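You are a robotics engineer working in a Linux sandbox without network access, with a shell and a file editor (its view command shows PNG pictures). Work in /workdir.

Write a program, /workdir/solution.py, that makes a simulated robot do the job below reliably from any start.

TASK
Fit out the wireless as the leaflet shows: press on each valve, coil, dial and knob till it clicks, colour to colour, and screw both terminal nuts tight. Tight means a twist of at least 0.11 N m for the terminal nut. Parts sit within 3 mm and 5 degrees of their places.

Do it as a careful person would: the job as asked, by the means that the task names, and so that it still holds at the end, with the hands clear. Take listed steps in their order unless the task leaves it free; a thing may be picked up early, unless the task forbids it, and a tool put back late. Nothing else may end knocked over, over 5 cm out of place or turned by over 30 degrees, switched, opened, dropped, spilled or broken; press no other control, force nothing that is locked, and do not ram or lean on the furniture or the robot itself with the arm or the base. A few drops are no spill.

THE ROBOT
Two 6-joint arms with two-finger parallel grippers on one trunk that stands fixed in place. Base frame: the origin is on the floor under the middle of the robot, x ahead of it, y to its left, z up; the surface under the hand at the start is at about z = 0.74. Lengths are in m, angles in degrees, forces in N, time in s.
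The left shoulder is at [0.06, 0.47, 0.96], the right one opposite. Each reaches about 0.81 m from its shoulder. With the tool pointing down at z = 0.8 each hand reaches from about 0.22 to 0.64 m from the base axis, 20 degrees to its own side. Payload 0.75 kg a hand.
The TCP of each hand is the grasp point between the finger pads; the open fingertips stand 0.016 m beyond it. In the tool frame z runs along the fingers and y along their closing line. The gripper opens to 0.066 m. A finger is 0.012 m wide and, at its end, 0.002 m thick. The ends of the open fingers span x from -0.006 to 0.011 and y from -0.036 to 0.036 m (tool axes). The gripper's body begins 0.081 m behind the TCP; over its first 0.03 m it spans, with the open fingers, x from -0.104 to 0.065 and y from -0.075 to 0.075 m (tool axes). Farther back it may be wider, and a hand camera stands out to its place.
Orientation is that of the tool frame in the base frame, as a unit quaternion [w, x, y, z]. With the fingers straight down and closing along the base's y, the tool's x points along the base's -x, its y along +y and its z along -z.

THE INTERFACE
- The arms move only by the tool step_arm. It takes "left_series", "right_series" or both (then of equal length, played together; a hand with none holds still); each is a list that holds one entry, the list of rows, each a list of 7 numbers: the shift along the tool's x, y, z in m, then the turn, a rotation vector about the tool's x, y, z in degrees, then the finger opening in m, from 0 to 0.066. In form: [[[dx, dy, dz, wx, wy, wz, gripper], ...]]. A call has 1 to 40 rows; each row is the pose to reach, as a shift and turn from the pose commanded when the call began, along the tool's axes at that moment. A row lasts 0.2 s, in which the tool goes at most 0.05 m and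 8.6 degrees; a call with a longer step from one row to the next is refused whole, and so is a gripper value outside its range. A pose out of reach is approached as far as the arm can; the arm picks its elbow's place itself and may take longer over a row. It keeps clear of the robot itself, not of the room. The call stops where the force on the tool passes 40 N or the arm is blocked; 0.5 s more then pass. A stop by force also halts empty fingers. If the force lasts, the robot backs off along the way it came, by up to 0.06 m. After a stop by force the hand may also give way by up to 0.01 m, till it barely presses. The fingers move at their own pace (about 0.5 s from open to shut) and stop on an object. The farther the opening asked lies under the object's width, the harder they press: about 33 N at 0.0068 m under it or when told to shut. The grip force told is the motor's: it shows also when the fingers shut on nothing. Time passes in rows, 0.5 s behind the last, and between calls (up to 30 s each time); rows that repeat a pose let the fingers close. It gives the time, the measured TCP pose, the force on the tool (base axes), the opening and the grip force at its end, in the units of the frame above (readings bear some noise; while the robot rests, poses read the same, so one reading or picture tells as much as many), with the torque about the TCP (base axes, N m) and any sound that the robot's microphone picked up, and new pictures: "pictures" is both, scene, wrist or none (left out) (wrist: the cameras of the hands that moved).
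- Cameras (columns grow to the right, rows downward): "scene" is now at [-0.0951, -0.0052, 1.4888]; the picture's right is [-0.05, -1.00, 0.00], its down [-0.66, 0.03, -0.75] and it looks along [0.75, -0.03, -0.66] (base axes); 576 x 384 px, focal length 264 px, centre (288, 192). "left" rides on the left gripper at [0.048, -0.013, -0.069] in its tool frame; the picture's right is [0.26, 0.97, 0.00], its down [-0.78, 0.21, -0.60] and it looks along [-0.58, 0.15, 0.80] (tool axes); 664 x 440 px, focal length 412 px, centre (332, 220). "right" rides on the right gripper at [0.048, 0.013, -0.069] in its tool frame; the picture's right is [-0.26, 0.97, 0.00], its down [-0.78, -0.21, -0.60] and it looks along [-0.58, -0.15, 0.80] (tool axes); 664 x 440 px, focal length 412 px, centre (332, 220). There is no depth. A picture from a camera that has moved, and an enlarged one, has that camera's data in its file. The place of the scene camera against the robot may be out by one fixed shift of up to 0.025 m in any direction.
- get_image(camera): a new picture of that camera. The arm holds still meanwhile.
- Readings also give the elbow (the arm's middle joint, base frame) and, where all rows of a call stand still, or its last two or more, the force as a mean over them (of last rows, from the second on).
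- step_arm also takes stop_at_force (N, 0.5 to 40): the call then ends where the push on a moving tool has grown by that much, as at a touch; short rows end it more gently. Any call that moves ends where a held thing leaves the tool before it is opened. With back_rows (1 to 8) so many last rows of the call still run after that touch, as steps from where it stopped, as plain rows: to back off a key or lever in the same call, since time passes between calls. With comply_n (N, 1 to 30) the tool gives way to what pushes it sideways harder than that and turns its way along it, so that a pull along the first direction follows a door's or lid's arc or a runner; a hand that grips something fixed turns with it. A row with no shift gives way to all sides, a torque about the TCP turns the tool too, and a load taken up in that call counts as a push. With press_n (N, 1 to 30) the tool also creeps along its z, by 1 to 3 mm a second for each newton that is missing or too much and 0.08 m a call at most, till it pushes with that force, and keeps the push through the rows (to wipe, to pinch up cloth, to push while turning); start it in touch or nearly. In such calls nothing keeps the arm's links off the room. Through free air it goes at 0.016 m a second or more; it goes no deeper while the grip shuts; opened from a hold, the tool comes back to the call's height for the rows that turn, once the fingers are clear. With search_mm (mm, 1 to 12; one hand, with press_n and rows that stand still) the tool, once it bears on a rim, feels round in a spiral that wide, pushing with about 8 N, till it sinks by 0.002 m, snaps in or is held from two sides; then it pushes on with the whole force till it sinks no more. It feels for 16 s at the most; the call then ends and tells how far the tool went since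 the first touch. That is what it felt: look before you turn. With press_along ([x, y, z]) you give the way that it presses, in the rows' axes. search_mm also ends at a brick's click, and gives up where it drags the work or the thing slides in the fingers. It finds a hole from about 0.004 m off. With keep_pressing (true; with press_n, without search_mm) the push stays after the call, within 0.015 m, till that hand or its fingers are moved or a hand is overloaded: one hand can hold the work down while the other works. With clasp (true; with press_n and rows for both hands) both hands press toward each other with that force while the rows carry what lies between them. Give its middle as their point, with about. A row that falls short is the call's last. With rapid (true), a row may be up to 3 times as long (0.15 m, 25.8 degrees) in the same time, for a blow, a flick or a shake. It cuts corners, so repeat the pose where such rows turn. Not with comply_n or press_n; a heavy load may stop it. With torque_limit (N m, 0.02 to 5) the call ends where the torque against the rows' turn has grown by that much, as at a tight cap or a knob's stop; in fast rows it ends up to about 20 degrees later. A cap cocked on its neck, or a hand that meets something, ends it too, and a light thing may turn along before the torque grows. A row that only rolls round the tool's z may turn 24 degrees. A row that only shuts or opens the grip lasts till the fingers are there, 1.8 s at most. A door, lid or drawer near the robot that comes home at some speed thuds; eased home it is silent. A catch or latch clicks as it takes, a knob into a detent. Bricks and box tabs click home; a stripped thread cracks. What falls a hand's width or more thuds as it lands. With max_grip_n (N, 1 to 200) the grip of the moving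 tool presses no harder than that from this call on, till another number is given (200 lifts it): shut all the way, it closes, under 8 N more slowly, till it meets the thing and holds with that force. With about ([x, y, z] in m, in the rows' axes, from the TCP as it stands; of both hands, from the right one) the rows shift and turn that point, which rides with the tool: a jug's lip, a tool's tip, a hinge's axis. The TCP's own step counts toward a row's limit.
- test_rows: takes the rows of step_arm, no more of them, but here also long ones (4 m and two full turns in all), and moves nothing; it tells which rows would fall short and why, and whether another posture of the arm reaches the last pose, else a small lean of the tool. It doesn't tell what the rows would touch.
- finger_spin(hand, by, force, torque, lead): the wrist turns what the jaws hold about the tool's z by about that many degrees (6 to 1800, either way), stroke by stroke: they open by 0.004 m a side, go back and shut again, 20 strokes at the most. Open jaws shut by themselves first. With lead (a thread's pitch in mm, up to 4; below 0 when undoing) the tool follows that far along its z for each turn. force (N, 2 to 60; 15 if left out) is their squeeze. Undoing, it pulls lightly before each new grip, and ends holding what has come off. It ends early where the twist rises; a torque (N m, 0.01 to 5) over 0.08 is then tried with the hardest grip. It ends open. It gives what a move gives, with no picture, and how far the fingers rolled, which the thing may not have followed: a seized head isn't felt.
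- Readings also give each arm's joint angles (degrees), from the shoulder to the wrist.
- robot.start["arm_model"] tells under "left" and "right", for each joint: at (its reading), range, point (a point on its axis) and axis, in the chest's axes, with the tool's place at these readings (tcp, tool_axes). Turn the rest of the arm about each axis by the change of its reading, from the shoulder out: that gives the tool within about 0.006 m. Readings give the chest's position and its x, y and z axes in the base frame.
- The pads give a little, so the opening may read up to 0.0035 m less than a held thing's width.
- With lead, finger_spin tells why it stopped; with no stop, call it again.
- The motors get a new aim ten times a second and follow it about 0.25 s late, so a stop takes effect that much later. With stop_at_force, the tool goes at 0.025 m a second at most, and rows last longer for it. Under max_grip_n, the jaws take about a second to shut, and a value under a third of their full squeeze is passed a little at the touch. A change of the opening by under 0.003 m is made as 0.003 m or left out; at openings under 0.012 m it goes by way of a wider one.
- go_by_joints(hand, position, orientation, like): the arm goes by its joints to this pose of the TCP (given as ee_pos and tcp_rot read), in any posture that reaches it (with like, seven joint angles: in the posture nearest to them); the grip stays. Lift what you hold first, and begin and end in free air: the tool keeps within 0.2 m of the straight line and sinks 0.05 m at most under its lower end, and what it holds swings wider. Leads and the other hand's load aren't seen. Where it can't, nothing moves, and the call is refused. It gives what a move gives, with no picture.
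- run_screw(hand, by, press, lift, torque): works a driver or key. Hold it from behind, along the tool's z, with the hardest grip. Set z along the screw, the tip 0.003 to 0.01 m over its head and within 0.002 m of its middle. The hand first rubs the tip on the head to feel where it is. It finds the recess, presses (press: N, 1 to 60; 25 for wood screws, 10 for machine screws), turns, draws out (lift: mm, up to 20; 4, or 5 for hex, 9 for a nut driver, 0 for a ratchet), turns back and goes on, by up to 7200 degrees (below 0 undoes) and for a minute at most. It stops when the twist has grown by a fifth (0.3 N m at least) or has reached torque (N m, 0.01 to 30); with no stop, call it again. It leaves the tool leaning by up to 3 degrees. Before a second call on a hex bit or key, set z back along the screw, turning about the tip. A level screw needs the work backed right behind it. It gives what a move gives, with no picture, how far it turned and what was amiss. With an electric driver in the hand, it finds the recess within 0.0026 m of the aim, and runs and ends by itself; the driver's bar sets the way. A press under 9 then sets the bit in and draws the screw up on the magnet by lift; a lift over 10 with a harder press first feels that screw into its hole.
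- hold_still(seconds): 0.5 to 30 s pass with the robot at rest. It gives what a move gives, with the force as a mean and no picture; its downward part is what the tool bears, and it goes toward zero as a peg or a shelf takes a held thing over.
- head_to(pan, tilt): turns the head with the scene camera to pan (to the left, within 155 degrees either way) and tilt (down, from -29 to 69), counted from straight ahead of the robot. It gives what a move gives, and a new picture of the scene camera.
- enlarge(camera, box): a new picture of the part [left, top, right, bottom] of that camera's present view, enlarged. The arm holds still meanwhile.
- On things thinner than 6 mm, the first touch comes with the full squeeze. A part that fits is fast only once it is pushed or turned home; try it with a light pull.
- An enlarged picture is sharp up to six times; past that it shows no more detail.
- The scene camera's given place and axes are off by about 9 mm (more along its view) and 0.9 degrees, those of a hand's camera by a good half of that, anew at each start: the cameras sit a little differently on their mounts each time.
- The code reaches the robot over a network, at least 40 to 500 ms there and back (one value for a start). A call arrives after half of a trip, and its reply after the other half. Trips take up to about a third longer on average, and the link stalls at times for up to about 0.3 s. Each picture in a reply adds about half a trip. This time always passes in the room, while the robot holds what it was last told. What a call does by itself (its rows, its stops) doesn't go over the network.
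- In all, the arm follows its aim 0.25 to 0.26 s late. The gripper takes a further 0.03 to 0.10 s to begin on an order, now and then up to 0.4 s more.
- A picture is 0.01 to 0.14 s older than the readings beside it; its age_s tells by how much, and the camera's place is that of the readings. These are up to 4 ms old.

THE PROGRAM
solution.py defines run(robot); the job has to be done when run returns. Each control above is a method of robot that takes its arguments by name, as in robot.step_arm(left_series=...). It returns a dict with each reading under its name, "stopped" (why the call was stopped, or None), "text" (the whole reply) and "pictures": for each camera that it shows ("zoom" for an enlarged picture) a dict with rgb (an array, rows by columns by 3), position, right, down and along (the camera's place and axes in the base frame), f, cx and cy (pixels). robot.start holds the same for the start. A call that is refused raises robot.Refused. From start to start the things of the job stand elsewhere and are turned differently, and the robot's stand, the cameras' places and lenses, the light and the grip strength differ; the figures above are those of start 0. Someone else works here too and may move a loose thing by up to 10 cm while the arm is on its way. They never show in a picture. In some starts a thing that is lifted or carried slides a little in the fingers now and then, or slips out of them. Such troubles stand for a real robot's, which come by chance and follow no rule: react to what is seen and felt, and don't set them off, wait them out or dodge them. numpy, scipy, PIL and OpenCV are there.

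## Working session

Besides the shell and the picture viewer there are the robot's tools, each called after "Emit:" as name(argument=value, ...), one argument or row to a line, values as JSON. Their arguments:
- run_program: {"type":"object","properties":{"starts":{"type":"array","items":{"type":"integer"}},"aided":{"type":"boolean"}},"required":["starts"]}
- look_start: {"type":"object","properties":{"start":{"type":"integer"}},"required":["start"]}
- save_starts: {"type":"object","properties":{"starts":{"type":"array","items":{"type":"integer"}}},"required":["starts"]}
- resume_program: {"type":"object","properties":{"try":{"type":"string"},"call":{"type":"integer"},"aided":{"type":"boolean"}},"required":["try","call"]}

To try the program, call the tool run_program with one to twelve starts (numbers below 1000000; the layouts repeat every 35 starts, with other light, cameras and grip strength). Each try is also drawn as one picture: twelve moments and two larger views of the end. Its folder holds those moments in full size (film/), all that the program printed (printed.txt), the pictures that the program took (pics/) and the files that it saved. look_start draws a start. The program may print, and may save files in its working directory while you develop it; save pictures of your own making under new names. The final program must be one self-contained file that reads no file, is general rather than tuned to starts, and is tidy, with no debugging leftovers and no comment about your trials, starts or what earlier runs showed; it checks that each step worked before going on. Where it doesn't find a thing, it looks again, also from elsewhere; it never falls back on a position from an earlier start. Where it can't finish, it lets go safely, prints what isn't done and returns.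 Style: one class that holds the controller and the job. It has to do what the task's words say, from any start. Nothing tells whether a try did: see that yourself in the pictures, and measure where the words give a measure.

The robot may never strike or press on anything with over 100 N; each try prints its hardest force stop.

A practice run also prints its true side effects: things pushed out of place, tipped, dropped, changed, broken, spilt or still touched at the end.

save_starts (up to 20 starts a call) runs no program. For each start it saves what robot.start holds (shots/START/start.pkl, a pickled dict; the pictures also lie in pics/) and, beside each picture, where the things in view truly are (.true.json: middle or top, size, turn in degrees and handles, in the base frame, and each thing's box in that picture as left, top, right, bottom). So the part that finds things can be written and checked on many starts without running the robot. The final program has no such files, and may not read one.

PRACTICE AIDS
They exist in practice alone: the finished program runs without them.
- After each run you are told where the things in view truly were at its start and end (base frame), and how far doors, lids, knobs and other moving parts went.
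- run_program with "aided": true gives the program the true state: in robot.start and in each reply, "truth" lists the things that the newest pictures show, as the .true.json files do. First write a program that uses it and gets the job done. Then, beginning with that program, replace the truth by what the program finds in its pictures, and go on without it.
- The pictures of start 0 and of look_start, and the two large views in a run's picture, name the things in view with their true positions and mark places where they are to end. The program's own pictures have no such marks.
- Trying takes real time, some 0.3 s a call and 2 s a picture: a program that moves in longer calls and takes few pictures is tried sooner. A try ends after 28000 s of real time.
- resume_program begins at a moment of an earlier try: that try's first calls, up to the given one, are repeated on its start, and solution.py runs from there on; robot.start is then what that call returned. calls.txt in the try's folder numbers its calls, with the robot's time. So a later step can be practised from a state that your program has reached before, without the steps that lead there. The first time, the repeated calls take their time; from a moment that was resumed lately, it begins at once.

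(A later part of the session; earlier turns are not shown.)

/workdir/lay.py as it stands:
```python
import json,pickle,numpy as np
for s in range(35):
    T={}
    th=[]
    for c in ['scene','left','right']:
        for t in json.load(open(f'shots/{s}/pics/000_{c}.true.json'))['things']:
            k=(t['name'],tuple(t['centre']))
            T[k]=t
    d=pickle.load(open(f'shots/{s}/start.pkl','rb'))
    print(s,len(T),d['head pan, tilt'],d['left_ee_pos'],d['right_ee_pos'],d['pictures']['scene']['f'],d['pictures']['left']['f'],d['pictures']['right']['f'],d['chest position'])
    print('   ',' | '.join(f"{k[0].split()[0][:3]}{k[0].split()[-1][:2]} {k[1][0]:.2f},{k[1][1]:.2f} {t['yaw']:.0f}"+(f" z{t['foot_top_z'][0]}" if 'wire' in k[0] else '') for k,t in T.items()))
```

View /workdir/v/sc0.png

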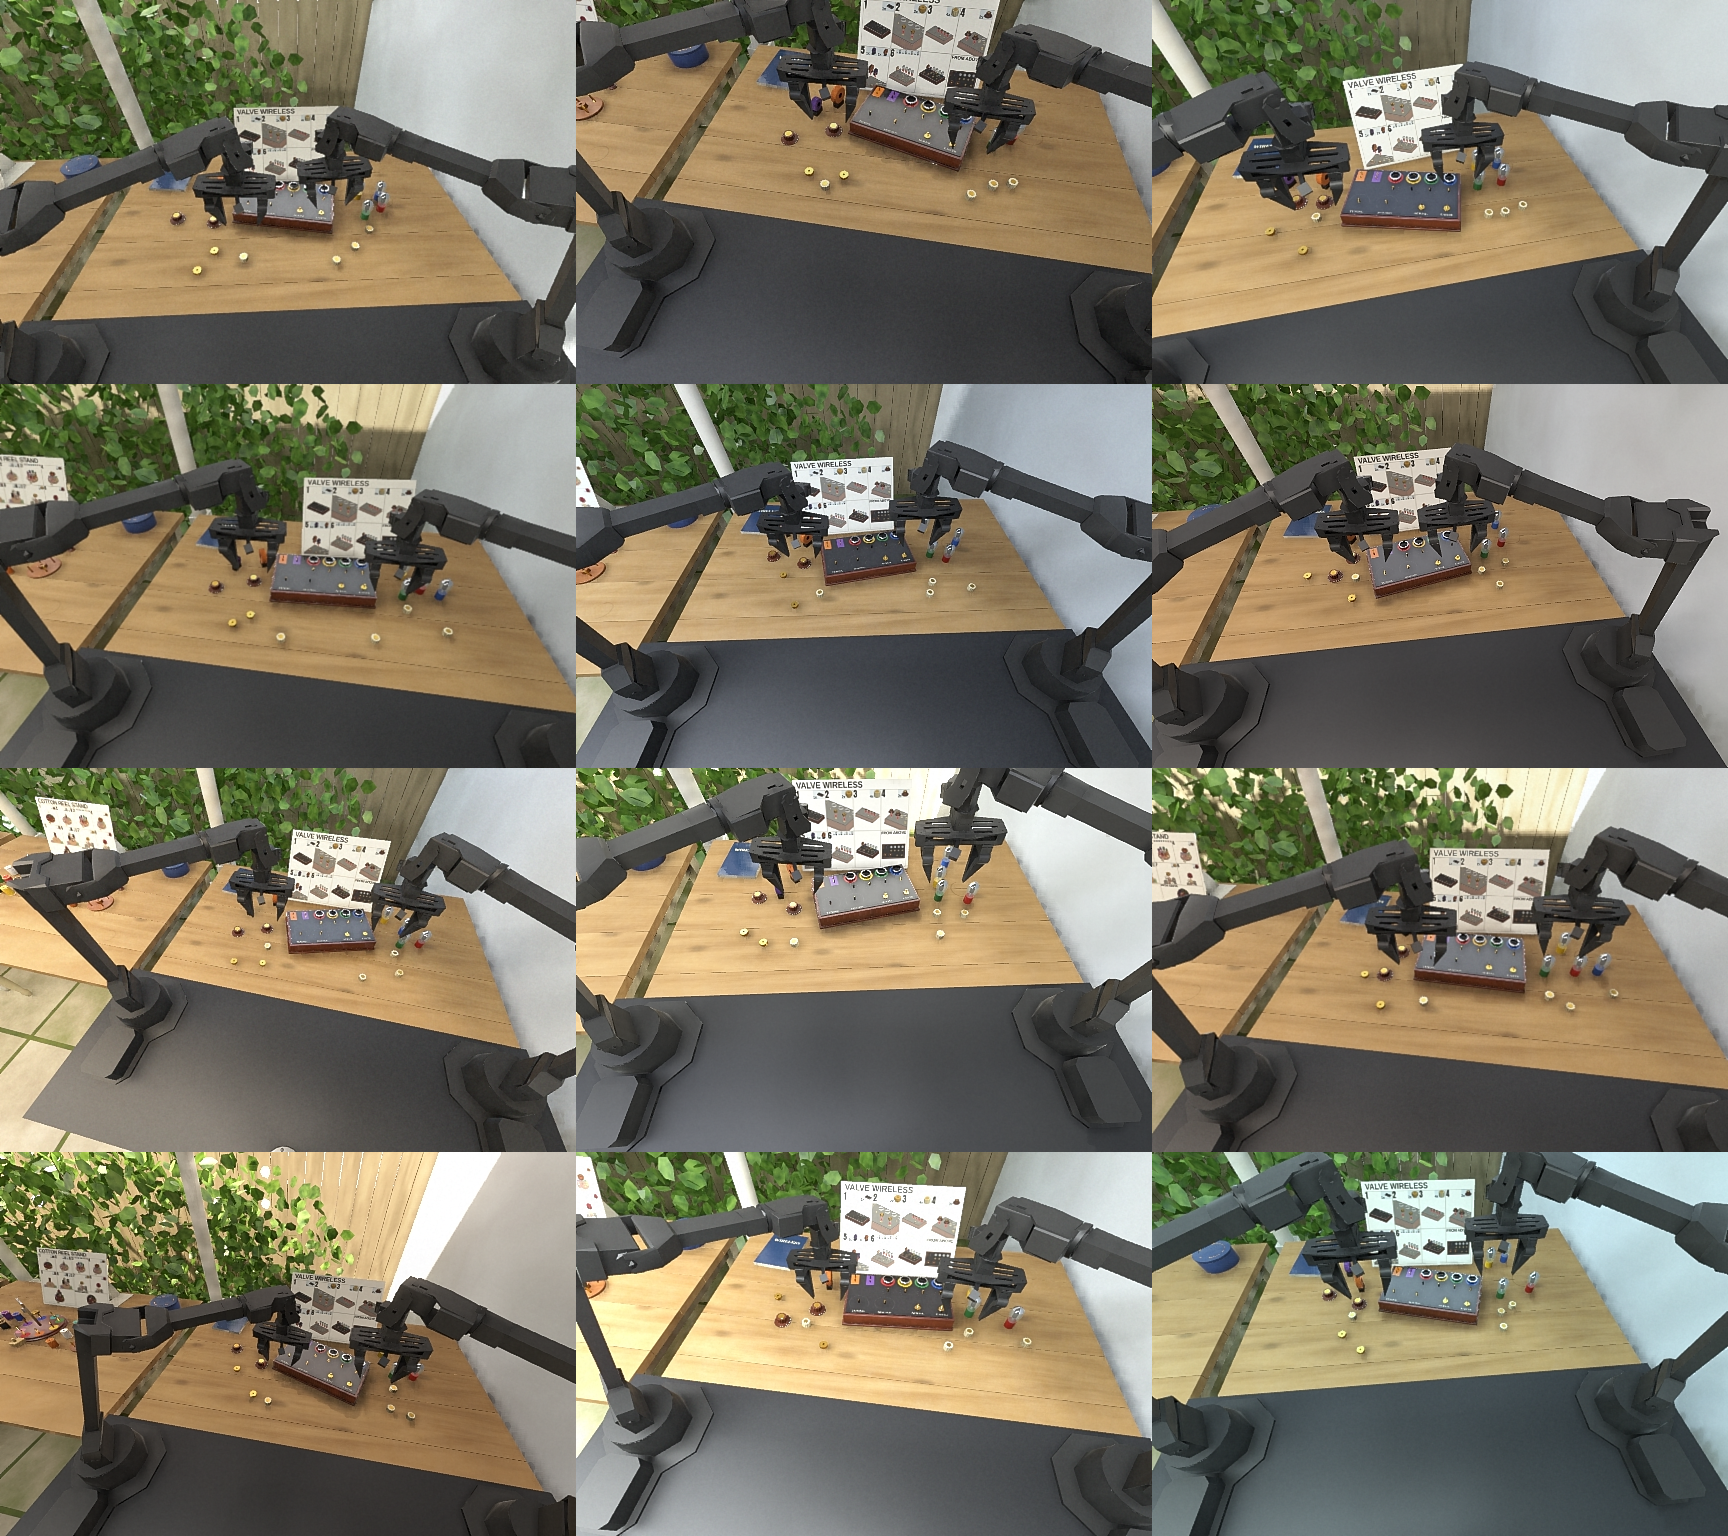

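```bash
cd /workdir; cat > solution.py <<'E'
import numpy as np, pickle
from scipy.spatial.transform import Rotation as Rot
from PIL import Image
def q2R(q): return Rot.from_quat([q[1],q[2],q[3],q[0]]).as_matrix()
DOWN=np.array([[-1,0,0],[0,1,0],[0,0,-1.]])
def run(robot):
    st=robot.start
    cmd={h:(np.array(st[h+'_ee_pos']),q2R(st[h+'_tcp_rot'])) for h in ('left','right')}
    def rows(h,p,R,g,n):
        p0,R0=cmd[h]; d=R0.T@(np.array(p)-p0); w=Rot.from_matrix(R0.T@R).as_rotvec(degrees=True)
        cmd[h]=(np.array(p),R)
        return [[ [*(d*k/n),*(w*k/n),g] for k in range(1,n+1)]]
    r=robot.step_arm(left_series=rows('left',[0.35,0.35,1.05],DOWN,0.066,10),right_series=rows('right',[0.35,-0.35,1.05],DOWN,0.066,10))
    print(r['text'])
    r=robot.head_to(pan=0,tilt=42)
    print(r['text']); print(r.keys())
    p=r['pictures']['scene']
    def pix(P):
        d=np.array(P)-p['position']; z=d@p['along']
        return p['cx']+p['f']*(d@p['right'])/z, p['cy']+p['f']*(d@p['down'])/z
    for P,w in [([0.8,-0.05,0.92],60),([0.8,0.05,0.97],30),([0.8,-0.15,0.97],30),([0.8,0.05,0.83],30),([0.8,-0.15,0.83],30),([0.6,-0.02,0.78],60),([0.62,0.28,0.76],45),([0.6,-0.34,0.76],45),([0.4,0.2,0.75],45)]:
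        u,v=pix(P)
        r=robot.enlarge(camera='scene',box=[int(u-w),int(v-w*2/3),int(u+w),int(v+w*2/3)])
        print(r['text'])
        z=r['pictures']['zoom']; print({k:(v if k!='rgb' else v.shape) for k,v in z.items()})
    print(r.get('truth'))
E
```

```text
(no output)
```

Emit:
run_program(
  starts=[0],
  aided=true,
)

```text
start 0: the program ran to its end; ended at 6 s after 11 calls; force stops 0; side effects: none; picture: runs/004_start0/film.png
truly, at the start (base frame, m): valve wireless middle [0.607, -0.024, 0.776], turned -101.0 degrees; red valve middle [0.58, -0.381, 0.784], turned -117.0 degrees; yellow valve middle [0.651, -0.31, 0.784], turned -99.0 degrees; green valve middle [0.545, -0.313, 0.784], turned -96.0 degrees; blue valve middle [0.641, -0.389, 0.784], turned -86.0 degrees; orange coil middle [0.734, 0.227, 0.777], turned -100.0 degrees; purple coil middle [0.65, 0.253, 0.77], turned -106.0 degrees; large brown dial middle [0.545, 0.237, 0.752], turned -60.0 degrees; large brown dial middle [0.568, 0.374, 0.752], turned -85.0 degrees; small cream knob middle [0.362, -0.176, 0.749], turned -101.0 degrees; small cream knob middle [0.412, -0.246, 0.749], turned -96.0 degrees; small cream knob middle [0.481, -0.311, 0.749], turned -79.0 degrees; small cream knob middle [0.386, 0.116, 0.749], turned -111.0 degrees; terminal nut middle [0.414, 0.213, 0.748], turned -51.0 degrees; terminal nut middle [0.344, 0.253, 0.748], turned -58.0 degrees
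truly, at the end (base frame, m): valve wireless middle [0.607, -0.024, 0.776], turned -101.0 degrees; red valve middle [0.58, -0.381, 0.784], turned -117.0 degrees; yellow valve middle [0.651, -0.31, 0.784], turned -99.0 degrees; green valve middle [0.545, -0.313, 0.784], turned -96.0 degrees; blue valve middle [0.641, -0.389, 0.784], turned -86.0 degrees; orange coil middle [0.734, 0.227, 0.777], turned -100.0 degrees; purple coil middle [0.65, 0.253, 0.77], turned -106.0 degrees; large brown dial middle [0.545, 0.237, 0.752], turned -60.0 degrees; large brown dial middle [0.568, 0.374, 0.752], turned -85.0 degrees; small cream knob middle [0.362, -0.176, 0.749], turned -101.0 degrees; small cream knob middle [0.412, -0.246, 0.749], turned -96.0 degrees; small cream knob middle [0.481, -0.311, 0.749], turned -79.0 degrees; small cream knob middle [0.386, 0.116, 0.749], turned -111.0 degrees; terminal nut middle [0.414, 0.213, 0.748], turned -51.0 degrees; terminal nut middle [0.344, 0.253, 0.748], turned -58.0 degrees
.40 times; it has an f, cx and cy of its own
{'position': array([-9.5500e-02, -1.0000e-04,  1.4879e+00]), 'right': array([-0.0016, -1.    ,  0.    ]), 'down': array([-0.6703,  0.0011, -0.7421]), 'along': array([ 0.7421, -0.0012, -0.6703]), 'f': 1690.0, 'cx': 684.8, 'cy': -230.4, 'age_s': 0.026, 'rgb': (384, 576, 3)}
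[{'name': 'valve wireless', 'centre': [0.607, -0.024, 0.776], 'size': [0.36, 0.21, 0.073], 'yaw': -101.0, 'tilt': 0, 'foot_top_z': [0.74, 0.813]}, {'name': 'red valve', 'centre': [0.58, -0.381, 0.784], 'size': [0.039, 0.037, 0.088], 'yaw': -117.0, 'tilt': 0, 'foot_top_z': [0.74, 0.828]}, {'name': 'yellow valve', 'centre': [0.651, -0.31, 0.784], 'size': [0.039, 0.037, 0.088], 'yaw': -99.0, 'tilt': 0, 'foot_top_z': [0.74, 0.828]}, {'name': 'green valve', 'centre': [0.545, -0.313, 0.784], 'size': [0.039, 0.037, 0.088], 'yaw': -96.0, 'tilt': 0, 'foot_top_z': [0.74, 0.828]}, {'name': 'blue valve', 'centre': [0.641, -0.389, 0.784], 'size': [0.039, 0.037, 0.088], 'yaw': -86.0, 'tilt': 0, 'foot_top_z': [0.74, 0.828]}, {'name': 'orange coil', 'centre': [0.734, 0.227, 0.777], 'size': [0.02, 0.058, 0.074], 'yaw': -100.0, 'tilt': 0, 'foot_top_z': [0.74, 0.814]}, {'name': 'purple coil', 'centre': [0.65, 0.253, 0.77], 'size': [0.02, 0.044, 0.06], 'yaw': -106.0, 'tilt': 0, 'foot_top_z': [0.74, 0.8]}, {'name': 'large brown dial', 'centre': [0.545, 0.237, 0.752], 'size': [0.056, 0.056, 0.024], 'yaw': -60.0, 'tilt': 0, 'foot_top_z': [0.74, 0.764]}, {'name': 'large brown dial', 'centre': [0.568, 0.374, 0.752], 'size': [0.056, 0.056, 0.024], 'yaw': -85.0, 'tilt': 0, 'foot_top_z': [0.74, 0.764]}, {'name': 'small cream knob', 'centre': [0.362, -0.176, 0.749], 'size': [0.026, 0.026, 0.019], 'yaw': -101.0, 'tilt': 0, 'foot_top_z': [0.74, 0.759]}, {'name': 'small cream knob', 'centre': [0.412, -0.246, 0.749], 'size': [0.026, 0.026, 0.019], 'yaw': -96.0, 'tilt': 0, 'foot_top_z': [0.74, 0.759]}, {'name': 'small cream knob', 'centre': [0.481, -0.311, 0.749], 'size': [0.026, 0.026, 0.019], 'yaw': -79.0, 'tilt': 0, 'foot_top_z': [0.74, 0.759]}, {'name': 'small cream knob', 'centre': [0.386, 0.116, 0.749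], 'size': [0.026, 0.026, 0.019], 'yaw': -111.0, 'tilt': 0, 'foot_top_z': [0.74, 0.759]}, {'name': 'terminal nut', 'centre': [0.414, 0.213, 0.748], 'size': [0.026, 0.026, 0.016], 'yaw': -51.0, 'tilt': 0, 'foot_top_z': [0.74, 0.756]}, {'name': 'terminal nut', 'centre': [0.344, 0.253, 0.748], 'size': [0.026, 0.026, 0.016], 'yaw': -58.0, 'tilt': 0, 'foot_top_z': [0.74, 0.756]}]
```

```bash
cd /workdir; ls runs/004_start0 runs/004_start0/pics; cut -c1-400 runs/004_start0/printed.txt | head -70; cat runs/004_start0/calls.txt
cat > mont.py <<'E'
import sys
from PIL import Image
def mont(files,out,cols=3,scale=1.0):
    ims=[Image.open(f).convert('RGB') if isinstance(f,str) else Image.fromarray(f) for f in files]
    ims=[i.resize((int(i.width*scale),int(i.height*scale)),Image.LANCZOS) if scale!=1 else i for i in ims]
    w=max(i.width for i in ims);h=max(i.height for i in ims)
    W=Image.new('RGB',(w*min(cols,len(ims)),h*((len(ims)+cols-1)//cols)))
    for k,i in enumerate(ims): W.paste(i,((k%cols)*w,(k//cols)*h))
    W.save(out)
if __name__=='__main__':
    mont(sys.argv[4:],sys.argv[1],int(sys.argv[2]),float(sys.argv[3]))
E
python3 mont.py v/a.png 3 1 runs/004_start0/pics/*zoom*.png
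```

```text
runs/004_start0:
calls.txt
film
film.png
pics
printed.txt
solution.py

runs/004_start0/pics:
000_left.json
000_left.png
000_right.json
000_right.png
000_scene.json
000_scene.png
002_scene.json
002_scene.png
003_zoom.json
003_zoom.png
004_zoom.json
004_zoom.png
005_zoom.json
005_zoom.png
006_zoom.json
006_zoom.png
007_zoom.json
007_zoom.png
008_zoom.json
008_zoom.png
009_zoom.json
009_zoom.png
010_zoom.json
010_zoom.png
011_zoom.json
011_zoom.png
t: 2.6
left_ee_pos: [0.3507, 0.3498, 1.0473]
left_tcp_rot: [-0.007, 0.0, 1.0, -0.002]
left_ft_force: [8.4, -4.1, 3.1]
left_wrist_torque: [0.21, 0.19, 0.03]
left_gripper_width: 0.066
left_finger_force: 0.0
left_joint angles: [22.2, -8.0, 0.0, 101.5, 0.5, 87.2, 22.1]
left_elbow: [0.076, 0.4627, 1.2651]
right_ee_pos: [0.3512, -0.349, 1.0492]
right_tcp_rot: [-0.003, 0.0, 1.0, 0.002]
right_ft_force: [10.1, 4.2, 4.3]
right_wrist_torque: [-0.24, 0.26, 0.01]
right_gripper_width: 0.066
right_finger_force: 0.0
right_joint angles: [22.4, -8.1, 0.0, 101.2, 0.4, 87.1, 22.3]
right_elbow: [0.0749, -0.464, 1.2649]
left joints allow a turn about the tool's z of: [190.0, -150.0]
right joints allow a turn about the tool's z of: [150.0, -190.0]
chest position: [0.0001, -0.0, 0.9602]
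chest axes: [[1.0, 0.0, 0.0], [0.0, 1.0, 0.0], [0.0, 0.0, 1.0]]
head pan, tilt: [-2.7, 41.6]
t: 3.8
left_ee_pos: [0.3504, 0.3499, 1.0472]
left_tcp_rot: [-0.007, 0.0, 1.0, -0.004]
left_ft_force: [9.7, -4.7, 3.0]
left_wrist_torque: [0.16, 0.08, 0.02]
left_gripper_width: 0.066
left_finger_force: 0.1
left_joint angles: [22.0, -8.0, 0.0, 101.5, 0.7, 87.2, 21.9]
left_elbow: [0.0761, 0.4641, 1.2649]
right_ee_pos: [0.3509, -0.349, 1.049]
right_tcp_rot: [-0.003, 0.0, 1.0, 0.003]
right_ft_force: [10.7, 4.1, 4.9]
right_wrist_torque: [-0.2, 0.27, -0.04]
right_gripper_width: 0.066
right_finger_force: 0.0
right_joint angles: [22.3, -8.1, 0.0, 101.3, 0.4, 87.1, 22.2]
right_elbow: [0.0749, -0.464, 1.2649]
chest position: [0.0001, -0.0, 0.9602]
chest axes: [[1.0, 0.0, 0.0], [0.0, 1.0, 0.0], [0.0, 0.0, 1.0]]
head pan, tilt: [-0.1, 42.1]
dict_keys(['stopped', 'text', 't', 'left_ee_pos', 'left_tcp_rot', 'left_ft_force', 'left_wrist_torque', 'left_gripper_width', 'left_finger_force', 'left_joint angles', 'left_elbow', 'right_ee_pos', 'right_tcp_rot', 'right_ft_force', 'right_wrist_torque', 'right_gripper_width', 'right_finger_force', 'right_joint angles', 'right_elbow', 'chest position', 'chest axes', 'head pan, tilt', 'truth', 'pic
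4.80 times; it has an f, cx and cy of its own
{'position': array([-9.5500e-02, -1.0000e-04,  1.4879e+00]), 'right': array([-0.0016, -1.    ,  0.    ]), 'down': array([-0.6703,  0.0011, -0.7421]), 'along': array([ 0.7421, -0.0012, -0.6703]), 'f': 1267.5, 'cx': 230.4, 'cy': 412.8, 'age_s': 0.02, 'rgb': (384, 576, 3)}
9.60 times; it has an f, cx and cy of its own
{'position': array([-9.5500e-02, -1.0000e-04,  1.4879e+00]), 'right': array([-0.0016, -1.    ,  0.    ]), 'down': array([-0.6703,  0.0011, -0.7421]), 'along': array([ 0.7421, -0.0012, -0.6703]), 'f': 2535.0, 'cx': 422.4, 'cy': 739.2, 'age_s': 0.039, 'rgb': (384, 576, 3)}
9.60 times; it has an f, cx and cy of its own
{'position': array([-9.5500e-02, -1.0000e-04,  1.4879e+00]), 'right': array([-0.0016, -1.    ,  0.    ]), 'down': array([-0.6703,  0.0011, -0.7421]), 'along': array([ 0.7421, -0.0012, -0.6703]), 'f': 2535.0, 'cx': -76.8, 'cy': 739.2, 'age_s': 0.015, 'rgb': (384, 576, 3)}
9.60 times; it has an f, cx and cy of its own
{'position': array([-9.5500e-02, -1.0000e-04,  1.4879e+00]), 'right': array([-0.0016, -1.    ,  0.    ]), 'down': array([-0.6703,  0.0011, -0.7421]), 'along': array([ 0.7421, -0.0012, -0.6703]), 'f': 2535.0, 'cx': 412.8, 'cy': 451.2, 'age_s': 0.025, 'rgb': (384, 576, 3)}
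9.60 times; it has an f, cx and cy of its own
{'position': array([-9.5500e-02, -1.0000e-04,  1.4879e+00]), 'right': array([-0.0016, -1.    ,  0.    ]), 'down': array([-0.6703,  0.0011, -0.7421]), 'along': array([ 0.7421, -0.0012, -0.6703]), 'f': 2535.0, 'cx': -48.0, 'cy': 451.2, 'age_s': 0.044, 'rgb': (384, 576, 3)}
4.80 times; it has an f, cx and cy of its own
{'position': array([-9.5500e-02, -1.0000e-04,  1.4879e+00]), 'right': array([-0.0016, -1.    ,  0.    ]), 'down': array([-0.6703,  0.0011, -0.7421]), 'along': array([ 0.7421, -0.0012, -0.6703]), 'f': 1267.5, 'cx': 264.0, 'cy': 120.0, 'age_s': 0.031, 'rgb': (384, 576, 3)}
6.40 times; it has an f, cx and cy of its own
{'position': array([-9.5500e-02, -1.0000e-04,  1.4879e+00]), 'right': array([-0.0016, -1.    ,  0.    ]), 'down': array([-0.6703,  0.0011, -0.7421]), 'along': array([ 0.7421, -0.0012, -0.6703]), 'f': 1690.0, 'cx': 755.2, 'cy': 96.0, 'age_s': 0.02, 'rgb': (384, 576, 3)}
6.40 times; it has an f, cx and cy of its own
{'position': array([-9.5500e-02, -1.0000e-04,  1.4879e+00]), 'right': array([-0.0016, -1.    ,  0.    ]), 'down': array([-0.6703,  0.0011, -0.7421]), 'along': array([ 0.7421, -0.0012, -0.6703]), 'f': 1690.0, 'cx': -281.6, 'cy': 70.4, 'age_s': 0.04, 'rgb': (384, 576, 3)}
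6.40 times; it has an f, cx and cy of its own
{'position': array([-9.5500e-02, -1.0000e-04,  1.4879e+00]), 'right': array([-0.0016, -1.    ,  0.    ]), 'down': array([-0.6703,  0.0011, -0.7421]), 'along': array([ 0.7421, -0.0012, -0.6703]), 'f': 1690.0, 'cx': 684.8, 'cy': -230.4, 'age_s': 0.026, 'rgb': (384, 576, 3)}
[{'name': 'valve wireless', 'centre': [0.607, -0.024, 0.776], 'size': [0.36, 0.21, 0.073], 'yaw': -101.0, 'tilt': 0, 'foot_top_z': [0.74, 0.813]}, {'name': 'red valve', 'centre': [0.58, -0.381, 0.784], 'size': [0.039, 0.037, 0.088], 'yaw': -117.0, 'tilt': 0, 'foot_top_z': [0.74, 0.828]}, {'name': 'yellow valve', 'centre': [0.651, -0.31, 0.784], 'size': [0.039, 0.037, 0.088], 'yaw': -99.0, 'tilt': 
1 2.6 s step_arm
2 3.8 s head_to
3 4.0 s enlarge
4 4.2 s enlarge
5 4.4 s enlarge
6 4.6 s enlarge
7 4.8 s enlarge
8 5.0 s enlarge
9 5.2 s enlarge
10 5.5 s enlarge
11 5.7 s enlarge
```

View /workdir/v/a.png

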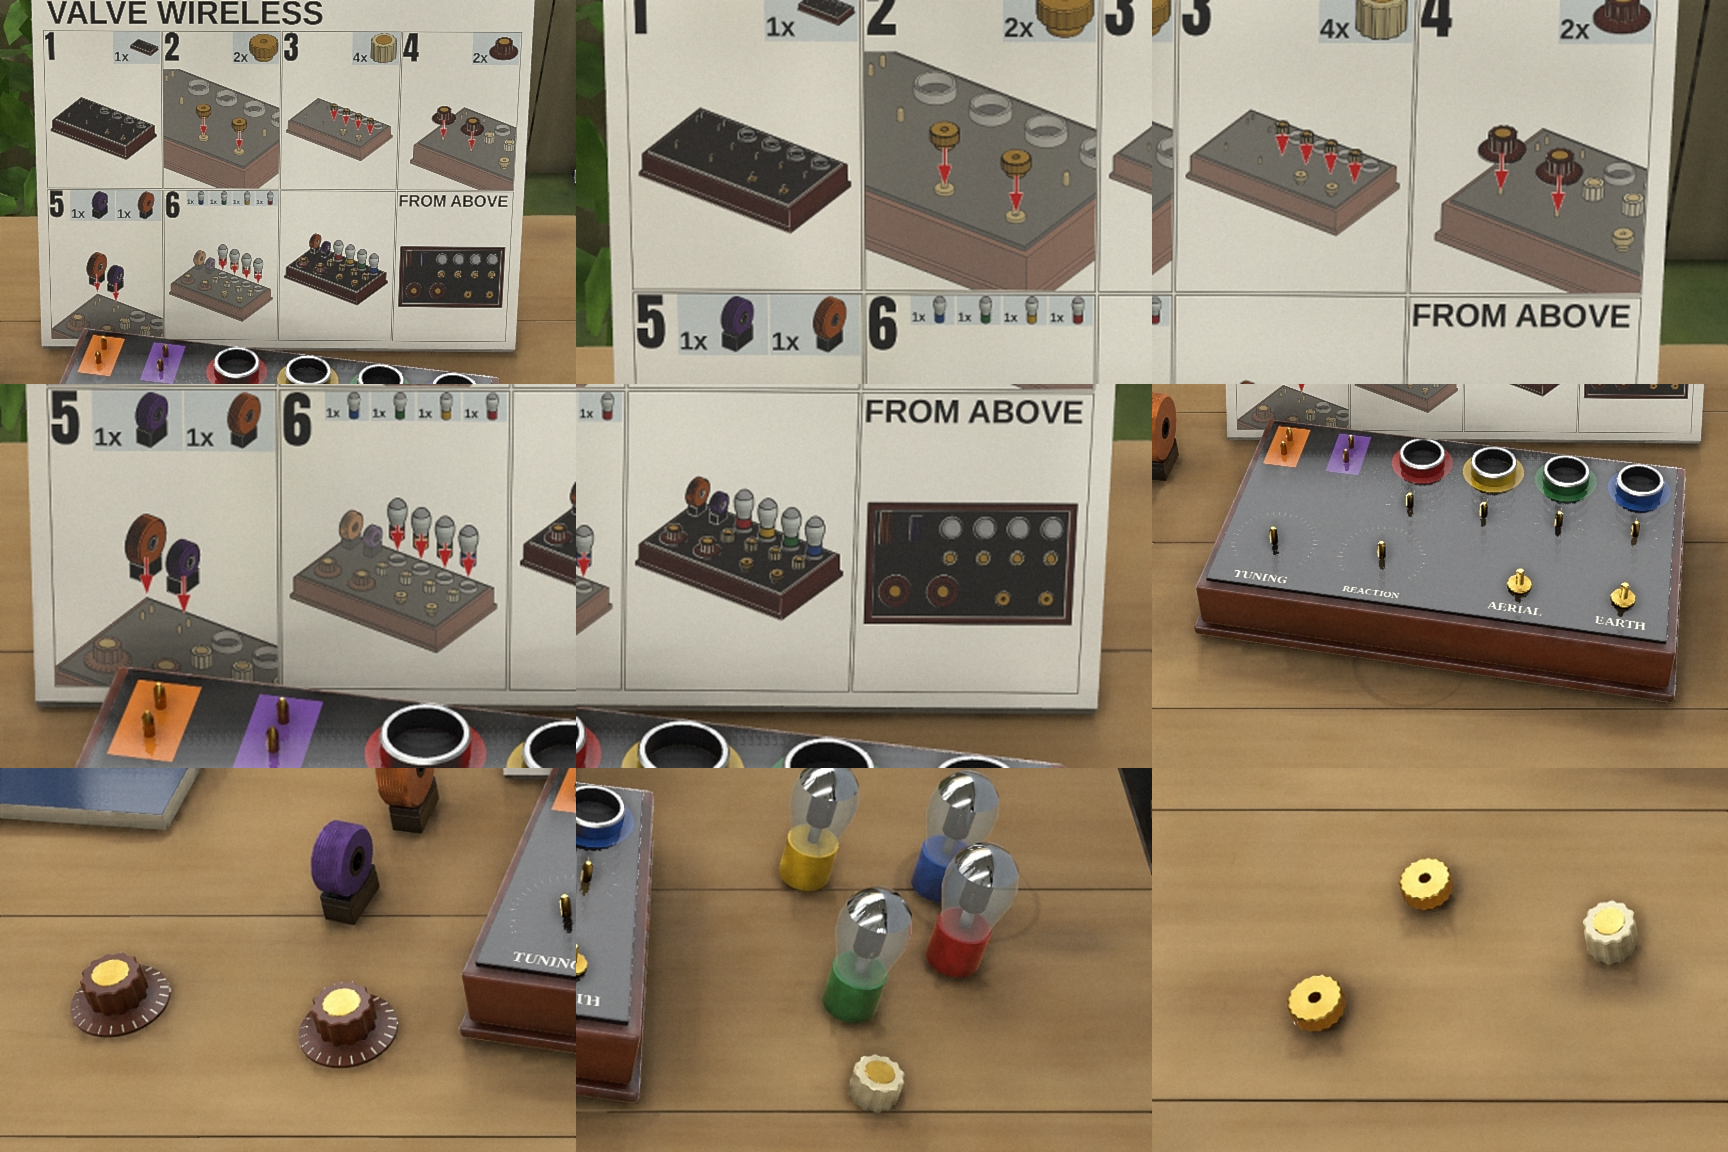

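```bash
cd /workdir
cat > dev.py <<'E'
import numpy as np, pickle
from scipy.spatial.transform import Rotation as Rot
def q2R(q): return Rot.from_quat([q[1],q[2],q[3],q[0]]).as_matrix()
DOWN=np.array([[-1,0,0],[0,1,0],[0,0,-1.]])
SH={'left':np.array([0.06,0.47,0.96]),'right':np.array([0.06,-0.47,0.96])}
def Rz(a): return Rot.from_euler('z',a,degrees=True).as_matrix()
def Ry(a): return Rot.from_euler('y',a,degrees=True).as_matrix()
def Rx(a): return Rot.from_euler('x',a,degrees=True).as_matrix()
def tool(az,tilt): return Rz(az)@Ry(-tilt)@DOWN
def radial(h,p): return np.degrees(np.arctan2(p[1]-SH[h][1],p[0]-SH[h][0]))
class Dev:
    def __init__(s,robot):
        s.r=robot; s.last=robot.start; s.log=[]; s.n=0
        s.cmd={h:s.meas(h) for h in SH}; s.g={h:s.last[h+'_gripper_width'] for h in SH}
    def meas(s,h): return np.array(s.last[h+'_ee_pos']),q2R(s.last[h+'_tcp_rot'])
    def call(s,name,**k):
        r=getattr(s.r,name)(**k); s.n+=1
        if 'left_ee_pos' in r: s.last=r
        e={a:b for a,b in r.items() if a!='pictures'}; e['n']=s.n; e['name']=name; e['args']=k
        e['cams']={c:{a:b for a,b in p.items() if a!='rgb'} for c,p in (r.get('pictures') or {}).items()}
        e['cmd']=dict(s.cmd); s.log.append(e)
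        return r
    def save(s): pickle.dump(s.log,open('log.pkl','wb'))
    def rows(s,h,p,R,g=None,v=0.03,w=7,hold=0):
        if g is not None: s.g[h]=g
        p0,R0=s.cmd[h]; d=R0.T@(np.array(p)-p0); r=Rot.from_matrix(R0.T@R).as_rotvec(degrees=True)
        n=int(max(1,np.ceil(np.linalg.norm(d)/v),np.ceil(np.linalg.norm(r)/w)))
        s.cmd[h]=(np.array(p,float),R)
        return [[ [*map(float,d*min(k,n)/n),*map(float,r*min(k,n)/n),s.g[h]] for k in range(1,n+1+hold)]]
    def go(s,h,p,R=None,g=None,v=0.03,w=7,hold=0,**k):
        if R is None: R=s.cmd[h][1]
        return s.call('step_arm',**{h+'_series':s.rows(h,p,R,g,v,w,hold)},**k)
    def show(s,h,tag=''):
        p,R=s.meas(h); pc,Rc=s.cmd[h]; L=s.last
        print(s.n,tag,'t',L['t'],'p',p,'err',np.round((p-pc)*1000,1),'rot',np.round(Rot.from_matrix(R@Rc.T).as_rotvec(degrees=True),2),'F',L[h+'_ft_force'],'q',L[h+'_joint angles'],'g',L[h+'_gripper_width'],L[h+'_finger_force'],L['stopped'] or '',*[l for l in L['text'].split('\n') if not l.startswith(('t:','left','right','chest','head'))])
E
cat > solution.py <<'E'
import sys,os; sys.path.insert(0,'/workdir')
print(os.getcwd())
from dev import *
def run(robot):
    d=Dev(robot); h='right'
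    d.go('left',[0.35,0.35,1.05],DOWN)
    P=np.array([0.56,-0.12,0.90]); R=tool(radial(h,P),30)
    d.go(h,P,R); d.show(h)
    for k in range(4):
        d.call('hold_still',seconds=1.0); d.show(h,'hold')
    for ax in range(3):
        for sgn in (1,-1):
            for k in range(7):
                P=P.copy(); P[ax]+=sgn*0.001
                d.go(h,P); d.show(h,f'ax{ax} {sgn}')
    for P,t in [([0.56,-0.12,0.90],30),([0.56,-0.12,0.85],30),([0.60,-0.12,0.85],30),([0.60,-0.05,0.85],40),([0.65,0.0,0.88],65),([0.50,-0.12,0.86],0),([0.45,-0.1,0.95],0),([0.45,-0.1,0.95],20)]:
        d.go(h,P,tool(radial(h,P),t),hold=2,pictures='wrist'); d.show(h)
    d.save()
E
```

```text
(no output)
```

Emit:
run_program(
  starts=[0],
)

```text
start 0: the program ran to its end; ended at 62 s after 56 calls; force stops 0; side effects: none; picture: runs/005_start0/film.png
truly, at the start (base frame, m): valve wireless middle [0.607, -0.024, 0.776], turned -101.0 degrees; red valve middle [0.58, -0.381, 0.784], turned -117.0 degrees; yellow valve middle [0.651, -0.31, 0.784], turned -99.0 degrees; green valve middle [0.545, -0.313, 0.784], turned -96.0 degrees; blue valve middle [0.641, -0.389, 0.784], turned -86.0 degrees; orange coil middle [0.734, 0.227, 0.777], turned -100.0 degrees; purple coil middle [0.65, 0.253, 0.77], turned -106.0 degrees; large brown dial middle [0.545, 0.237, 0.752], turned -60.0 degrees; large brown dial middle [0.568, 0.374, 0.752], turned -85.0 degrees; small cream knob middle [0.362, -0.176, 0.749], turned -101.0 degrees; small cream knob middle [0.412, -0.246, 0.749], turned -96.0 degrees; small cream knob middle [0.481, -0.311, 0.749], turned -79.0 degrees; small cream knob middle [0.386, 0.116, 0.749], turned -111.0 degrees; terminal nut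 middle [0.414, 0.213, 0.748], turned -51.0 degrees; terminal nut middle [0.344, 0.253, 0.748], turned -58.0 degrees
truly, at the end (base frame, m): valve wireless middle [0.607, -0.024, 0.776], turned -101.0 degrees; red valve middle [0.58, -0.381, 0.784], turned -117.0 degrees; yellow valve middle [0.651, -0.31, 0.784], turned -99.0 degrees; green valve middle [0.545, -0.313, 0.784], turned -96.0 degrees; blue valve middle [0.641, -0.389, 0.784], turned -86.0 degrees; orange coil middle [0.734, 0.227, 0.777], turned -100.0 degrees; purple coil middle [0.65, 0.253, 0.77], turned -106.0 degrees; large brown dial middle [0.545, 0.237, 0.752], turned -60.0 degrees; large brown dial middle [0.568, 0.374, 0.752], turned -85.0 degrees; small cream knob middle [0.362, -0.176, 0.749], turned -101.0 degrees; small cream knob middle [0.412, -0.246, 0.749], turned -96.0 degrees; small cream knob middle [0.481, -0.311, 0.749], turned -79.0 degrees; small cream knob middle [0.386, 0.116, 0.749], turned -111.0 degrees; terminal nut middle [0.414, 0.213, 0.748], turned -51.0 degrees; terminal nut middle [0.344, 0.253, 0.748], turned -58.0 degrees; leaflet middle [0.861, -0.039, 0.873], turned -91.0 degrees
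 [6.2, 4.9, -4.0] q [35.1, 37.0, 0.0, 71.5, 0.3, 42.7, 0.1] g 0.066 0.0 
42 ax2 -1 t 42.3 p [ 0.5575 -0.1194  0.8931] err [ -2.5   0.6 -12.9] rot [-0.43  1.09 -0.07] F [6.1, 4.6, -4.3] q [35.1, 37.0, 0.0, 71.5, 0.3, 42.7, 0.1] g 0.066 0.0 
43 ax2 -1 t 43.3 p [ 0.5575 -0.1195  0.8933] err [ -2.5   0.5 -11.7] rot [-0.46  1.2  -0.06] F [2.2, 0.8, -4.9] q [35.1, 37.0, 0.0, 71.5, 0.3, 42.8, 0.1] g 0.066 0.1 
44 ax2 -1 t 44.2 p [ 0.5577 -0.1196  0.8936] err [ -2.3   0.4 -10.4] rot [-0.43  1.09 -0.07] F [8.5, 6.8, -1.9] q [35.1, 37.0, 0.0, 71.5, 0.3, 42.8, 0.0] g 0.066 0.0 
45 ax2 -1 t 45.0 p [ 0.5581 -0.1196  0.8938] err [-1.9  0.4 -9.2] rot [-0.43  1.09 -0.07] F [10.1, 7.4, -1.2] q [35.1, 37.0, 0.0, 71.5, 0.3, 42.7, 0.0] g 0.066 0.1 
46 ax2 -1 t 45.8 p [ 0.5583 -0.1195  0.8941] err [-1.7  0.5 -7.9] rot [-0.39  0.99 -0.08] F [8.7, 5.9, -0.7] q [35.1, 36.9, 0.0, 71.5, 0.3, 42.6, 0.0] g 0.066 0.0 
47 ax2 -1 t 46.7 p [ 0.5585 -0.1193  0.8943] err [-1.5  0.7 -6.7] rot [-0.25  0.89 -0.03] F [6.8, 5.2, 0.8] q [35.1, 36.9, 0.0, 71.6, 0.3, 42.5, 0.0] g 0.066 0.1 
48 ax2 -1 t 47.5 p [ 0.5587 -0.1192  0.8945] err [-1.3  0.8 -5.5] rot [-0.21  0.78 -0.03] F [6.4, 3.7, 0.2] q [35.1, 36.9, 0.0, 71.6, 0.3, 42.4, 0.0] g 0.066 0.0 
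49  t 48.8 p [ 0.5587 -0.1192  0.8945] err [-1.3  0.8 -5.5] rot [-0.21  0.78 -0.03] F [5.0, 4.6, 0.4] q [35.1, 36.9, 0.0, 71.6, 0.3, 42.4, 0.0] g 0.066 0.0 
50  t 50.3 p [ 0.56   -0.1183  0.8561] err [0.  1.7 6.1] rot [ 0.45 -0.12 -0.07] F [2.3, 2.6, 4.2] q [35.1, 39.7, 0.0, 74.8, 0.3, 35.2, -0.1] g 0.066 0.1 
51  t 51.8 p [ 0.5984 -0.1214  0.8502] err [-1.6 -1.4  0.2] rot [0.23 0.23 0.07] F [-16.2, -10.5, 0.5] q [32.8, 46.6, 0.0, 62.7, 0.6, 40.8, -0.5] g 0.066 0.0 
52  t 53.5 p [ 0.5979 -0.0504  0.8492] err [-2.1 -0.4 -0.8] rot [-0.01  0.56  0.2 ] F [-14.1, -11.5, 3.5] q [37.8, 51.3, 0.0, 57.7, 0.7, 31.6, -0.6] g 0.066 0.0 
53  t 55.4 p [ 0.6492 -0.0032  0.879 ] err [-0.8 -3.2 -1. ] rot [-0.19  0.89 -0.26] F [-16.2, -13.1, 4.4] q [38.4, 59.1, 0.0, 49.8, 0.6, 6.9, -0.3] g 0.066 0.1 
54  t 58.5 p [ 0.5006 -0.1179  0.8621] err [0.6 2.1 2.1] rot [0.36 0.01 0.04] F [-10.7, -8.4, -1.0] q [38.5, 49.5, 0.0, 49.5, 0.3, 80.7, 0.0] g 0.066 0.0 
55  t 60.5 p [ 0.4499 -0.0988  0.9352] err [ -0.1   1.2 -14.8] rot [-1.21  1.49 -0.06] F [-0.1, 0.6, -7.0] q [43.6, 42.0, 0.0, 49.5, 0.1, 90.4, 0.0] g 0.066 0.0 
56  t 62.2 p [ 0.4503 -0.0988  0.9413] err [ 0.3  1.2 -8.7] rot [-0.81  0.95  0.08] F [13.9, 12.3, 1.0] q [43.5, 25.7, 0.0, 78.6, 0.2, 56.9, -0.2] g 0.066 0.1
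```

```bash
cd /workdir; ls runs/005_start0 runs/005_start0/pics; head -42 runs/005_start0/printed.txt | cut -c1-175 | sed 's/ p \[.*\] err/ err/'; python3 mont.py v/a.png 3 0.9 runs/005_start0/pics/05[0-5]*right.png
```

```text
runs/005_start0:
calls.txt
film
film.png
log.pkl
pics
printed.txt
solution.py

runs/005_start0/pics:
000_left.json
000_left.png
000_right.json
000_right.png
000_scene.json
000_scene.png
058_right.json
058_right.png
059_right.json
059_right.png
060_right.json
060_right.png
061_right.json
061_right.png
063_right.json
063_right.png
064_right.json
064_right.png
066_right.json
066_right.png
067_right.json
067_right.png
/workdir/runs/005_start0
2  t 5.2 err [-3.  -1.8  0.9] rot [-0.16  0.83 -0.28] F [-12.2, -8.2, 0.0] q [35.0, 35.9, 0.0, 72.2, 0.2, 42.7, 0.2] g 0.066 0.0 
3 hold t 6.9 err [-2.1 -0.8  0.8] rot [-0.02  0.73 -0.23] F [-12.3, -7.4, 1.5] q [35.0, 36.1, 0.0, 72.0, 0.3, 42.6, 0.1] g 0.066 0.1 
4 hold t 8.5 err [-1.8 -0.6  1. ] rot [ 0.02  0.62 -0.23] F [-11.3, -7.3, 1.1] q [35.0, 36.1, 0.0, 71.9, 0.3, 42.6, 0.1] g 0.066 0.0 
5 hold t 10.2 err [-1.6 -0.4  1.2] rot [ 0.02  0.62 -0.23] F [-9.8, -6.8, 0.7] q [35.0, 36.1, 0.0, 71.9, 0.3, 42.5, 0.1] g 0.066 0.0 
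6 hold t 11.8 err [-1.4 -0.4  1.1] rot [ 0.16  0.55 -0.22] F [-8.2, -5.8, 0.6] q [35.0, 36.1, 0.0, 71.8, 0.3, 42.5, 0.1] g 0.066 0.1 
7 ax0 1 t 12.7 err [-2.3 -0.2  0.9] rot [ 0.16  0.55 -0.22] F [-13.9, -8.7, -0.6] q [35.0, 36.2, 0.0, 71.8, 0.4, 42.5, 0.1] g 0.066 0.1 
8 ax0 1 t 13.5 err [-2.1  0.5  0.8] rot [ 0.14  0.51 -0.08] F [-13.2, -7.6, -1.3] q [34.9, 36.4, 0.0, 71.4, 0.5, 42.5, -0.1] g 0.066 0.1 
9 ax0 1 t 14.3 err [-1.9  0.9  1.6] rot [ 0.17  0.41 -0.09] F [-14.5, -9.8, -0.2] q [34.9, 36.5, 0.0, 71.1, 0.5, 42.6, -0.2] g 0.066 0.0 
10 ax0 1 t 15.2 err [-1.7  0.1  1.4] rot [ 0.17  0.41 -0.09] F [-14.0, -9.2, -1.5] q [34.8, 36.7, 0.0, 70.9, 0.6, 42.6, -0.4] g 0.066 0.0 
11 ax0 1 t 16.0 err [-2.3  0.4  1. ] rot [ 0.34  0.34 -0.17] F [-14.3, -9.7, 0.0] q [34.7, 36.8, 0.0, 70.7, 0.6, 42.6, -0.4] g 0.066 0.1 
12 ax0 1 t 17.1 err [-2.9  0.7  0.3] rot [ 0.17  0.41 -0.09] F [-15.1, -9.5, -1.0] q [34.7, 37.0, 0.0, 70.6, 0.6, 42.7, -0.4] g 0.066 0.0 
13 ax0 1 t 17.9 err [-2.8  1.1  0.7] rot [ 0.27  0.44 -0.06] F [-14.4, -10.4, -0.8] q [34.7, 37.2, 0.0, 70.1, 0.6, 43.0, -0.5] g 0.066 0.1 
14 ax0 -1 t 18.8 err [-1.6  1.1  0.7] rot [ 0.2   0.42 -0.19] F [-5.6, -4.2, 0.8] q [34.7, 37.2, 0.0, 70.0, 0.6, 43.0, -0.5] g 0.066 0.0 
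15 ax0 -1 t 19.6 err [-0.6  1.1  0.6] rot [ 0.2   0.42 -0.19] F [0.6, 0.4, 1.7] q [34.7, 37.2, 0.0, 70.0, 0.6, 43.0, -0.5] g 0.066 0.0 
16 ax0 -1 t 20.4 err [0.3 1.  0.5] rot [ 0.2   0.42 -0.19] F [6.7, 4.6, 2.8] q [34.7, 37.2, 0.0, 70.0, 0.6, 43.0, -0.5] g 0.066 0.0 
17 ax0 -1 t 21.3 err [ 0.7  0.6 -1.7] rot [ 0.13  0.54 -0.11] F [9.5, 6.1, 2.3] q [34.7, 37.2, 0.0, 70.4, 0.6, 42.8, -0.5] g 0.066 0.0 
18 ax0 -1 t 22.1 err [ 1.2  0.4 -2.5] rot [ 0.12  0.66 -0.21] F [8.8, 6.5, 1.4] q [34.7, 37.2, 0.0, 70.5, 0.6, 42.7, -0.3] g 0.066 0.0 
19 ax0 -1 t 23.0 err [ 1.6 -0.2 -3.6] rot [-0.02  0.73 -0.23] F [9.9, 6.7, 1.0] q [34.7, 37.2, 0.0, 70.7, 0.6, 42.7, -0.3] g 0.066 0.0 
20 ax0 -1 t 23.8 err [ 1.  -1.1 -7. ] rot [-0.06  0.98 -0.35] F [12.2, 8.5, 0.2] q [34.7, 37.2, 0.0, 71.3, 0.6, 42.3, -0.2] g 0.066 0.0 
21 ax1 1 t 24.6 err [ 0.6 -1.6 -7.1] rot [-0.06  0.98 -0.35] F [3.7, 2.9, -0.3] q [34.8, 37.2, 0.0, 71.4, 0.6, 42.3, -0.1] g 0.066 0.1 
22 ax1 1 t 25.5 err [-0.4 -1.2 -7.2] rot [-0.06  0.98 -0.35] F [-0.5, -0.3, -1.5] q [35.0, 37.2, 0.0, 71.4, 0.4, 42.3, 0.2] g 0.066 0.1 
23 ax1 1 t 26.3 err [-0.4 -2.  -7. ] rot [-0.06  0.98 -0.35] F [-1.5, -1.9, -2.1] q [35.0, 37.2, 0.0, 71.3, 0.4, 42.3, 0.2] g 0.066 0.0 
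24 ax1 1 t 27.2 err [-1.  -2.3 -6.7] rot [-0.06  0.98 -0.35] F [-7.2, -5.3, -3.0] q [35.1, 37.2, 0.0, 71.3, 0.3, 42.4, 0.3] g 0.066 0.1 
25 ax1 1 t 28.0 err [-1.4 -1.6 -5.3] rot [ 0.07  0.9  -0.33] F [-7.5, -5.4, -1.0] q [35.3, 37.2, 0.0, 71.1, 0.2, 42.5, 0.6] g 0.066 0.0 
26 ax1 1 t 28.8 err [-0.8 -1.9 -4.1] rot [ 0.04  0.66 -0.37] F [-11.6, -8.1, -1.3] q [35.3, 37.2, 0.0, 70.9, 0.2, 42.5, 0.6] g 0.066 0.1 
27 ax1 1 t 29.7 err [-0.7 -2.1 -3.5] rot [ 0.04  0.66 -0.37] F [-11.2, -8.9, -2.5] q [35.4, 37.2, 0.0, 70.8, 0.1, 42.6, 0.7] g 0.066 0.0 
28 ax1 -1 t 30.5 err [-0.7 -1.1 -3.4] rot [ 0.02  0.62 -0.23] F [-8.4, -6.3, -1.9] q [35.4, 37.2, 0.0, 70.7, 0.1, 42.6, 0.7] g 0.066 0.0 
29 ax1 -1 t 31.4 err [-0.7 -0.  -3.3] rot [ 0.02  0.62 -0.23] F [-4.0, -2.2, 0.9] q [35.4, 37.2, 0.0, 70.7, 0.1, 42.7, 0.6] g 0.066 0.1 
30 ax1 -1 t 32.2 err [-0.6  1.  -3.3] rot [-0.01  0.61 -0.13] F [-0.6, 0.5, -0.6] q [35.4, 37.2, 0.0, 70.7, 0.1, 42.7, 0.5] g 0.066 0.0 
31 ax1 -1 t 33.0 err [-0.6  1.8 -3.4] rot [-0.01  0.61 -0.13] F [9.9, 6.8, 1.9] q [35.4, 37.2, 0.0, 70.7, 0.1, 42.7, 0.5] g 0.066 0.1 
32 ax1 -1 t 33.9 err [-0.8  2.5 -3.8] rot [-0.05  0.72 -0.12] F [9.1, 7.8, 1.3] q [35.3, 37.2, 0.0, 70.8, 0.1, 42.7, 0.4] g 0.066 0.0 
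33 ax1 -1 t 34.7 err [-0.9  1.3 -5.7] rot [-0.16  0.83 -0.28] F [9.7, 7.2, 0.8] q [35.2, 37.2, 0.0, 71.1, 0.3, 42.5, 0.2] g 0.066 0.0 
34 ax1 -1 t 35.5 err [-1.5  1.9 -7.4] rot [-0.23  0.92 -0.16] F [12.9, 8.7, -0.6] q [35.2, 37.2, 0.0, 71.5, 0.3, 42.3, 0.2] g 0.066 0.1 
35 ax2 1 t 36.4 err [-1.6  1.8 -8.4] rot [-0.23  0.92 -0.16] F [12.2, 7.5, -0.7] q [35.2, 37.2, 0.0, 71.5, 0.3, 42.3, 0.2] g 0.066 0.0 
36 ax2 1 t 37.2 err [-1.8  1.5 -9.3] rot [-0.25  0.89 -0.03] F [12.2, 8.9, -0.8] q [35.1, 37.1, 0.0, 71.5, 0.3, 42.3, 0.0] g 0.066 0.1 
37 ax2 1 t 38.1 err [ -1.8   1.5 -10.2] rot [-0.25  0.89 -0.03] F [6.4, 5.1, -3.4] q [35.1, 37.1, 0.0, 71.5, 0.3, 42.3, 0.0] g 0.066 0.1 
38 ax2 1 t 38.9 err [ -1.8   1.4 -11.1] rot [-0.25  0.89 -0.03] F [11.3, 8.2, -3.7] q [35.1, 37.1, 0.0, 71.5, 0.3, 42.3, 0.0] g 0.066 0.0 
39 ax2 1 t 39.8 err [ -2.2   1.1 -12.2] rot [-0.29  1.02 -0.05] F [9.8, 7.4, -4.4] q [35.1, 37.1, 0.0, 71.5, 0.3, 42.5, 0.0] g 0.066 0.0 
40 ax2 1 t 40.6 err [ -2.4   0.4 -13.5] rot [-0.46  1.2  -0.06] F [6.1, 3.7, -5.0] q [35.1, 37.1, 0.0, 71.5, 0.3, 42.7, 0.1] g 0.066 0.0 
41 ax2 1 t 41.4 err [ -2.4   0.4 -14.2] rot [-0.46  1.2  -0.06] F [6.2, 4.9, -4.0] q [35.1, 37.0, 0.0, 71.5, 0.3, 42.7, 0.1] g 0.066 0.0 
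42 ax2 -1 t 42.3 err [ -2.5   0.6 -12.9] rot [-0.43  1.09 -0.07] F [6.1, 4.6, -4.3] q [35.1, 37.0, 0.0, 71.5, 0.3, 42.7, 0.1] g 0.066 0.0 Traceback (most recent call last):
  File "/workdir/mont.py", line 11, in <module>
    mont(sys.argv[4:],sys.argv[1],int(sys.argv[2]),float(sys.argv[3]))
    ~~~~^^^^^^^^^^^^^^^^^^^^^^^^^^^^^^^^^^^^^^^^^^^^^^^^^^^^^^^^^^^^^^
  File "/workdir/mont.py", line 4, in mont
    ims=[Image.open(f).convert('RGB') if isinstance(f,str) else Image.fromarray(f) for f in files]
         ~~~~~~~~~~^^^
    fp = builtins.open(filename, "rb")
FileNotFoundError: [Errno 2] No such file or directory: 'runs/005_start0/pics/05[0-5]*right.png'
```

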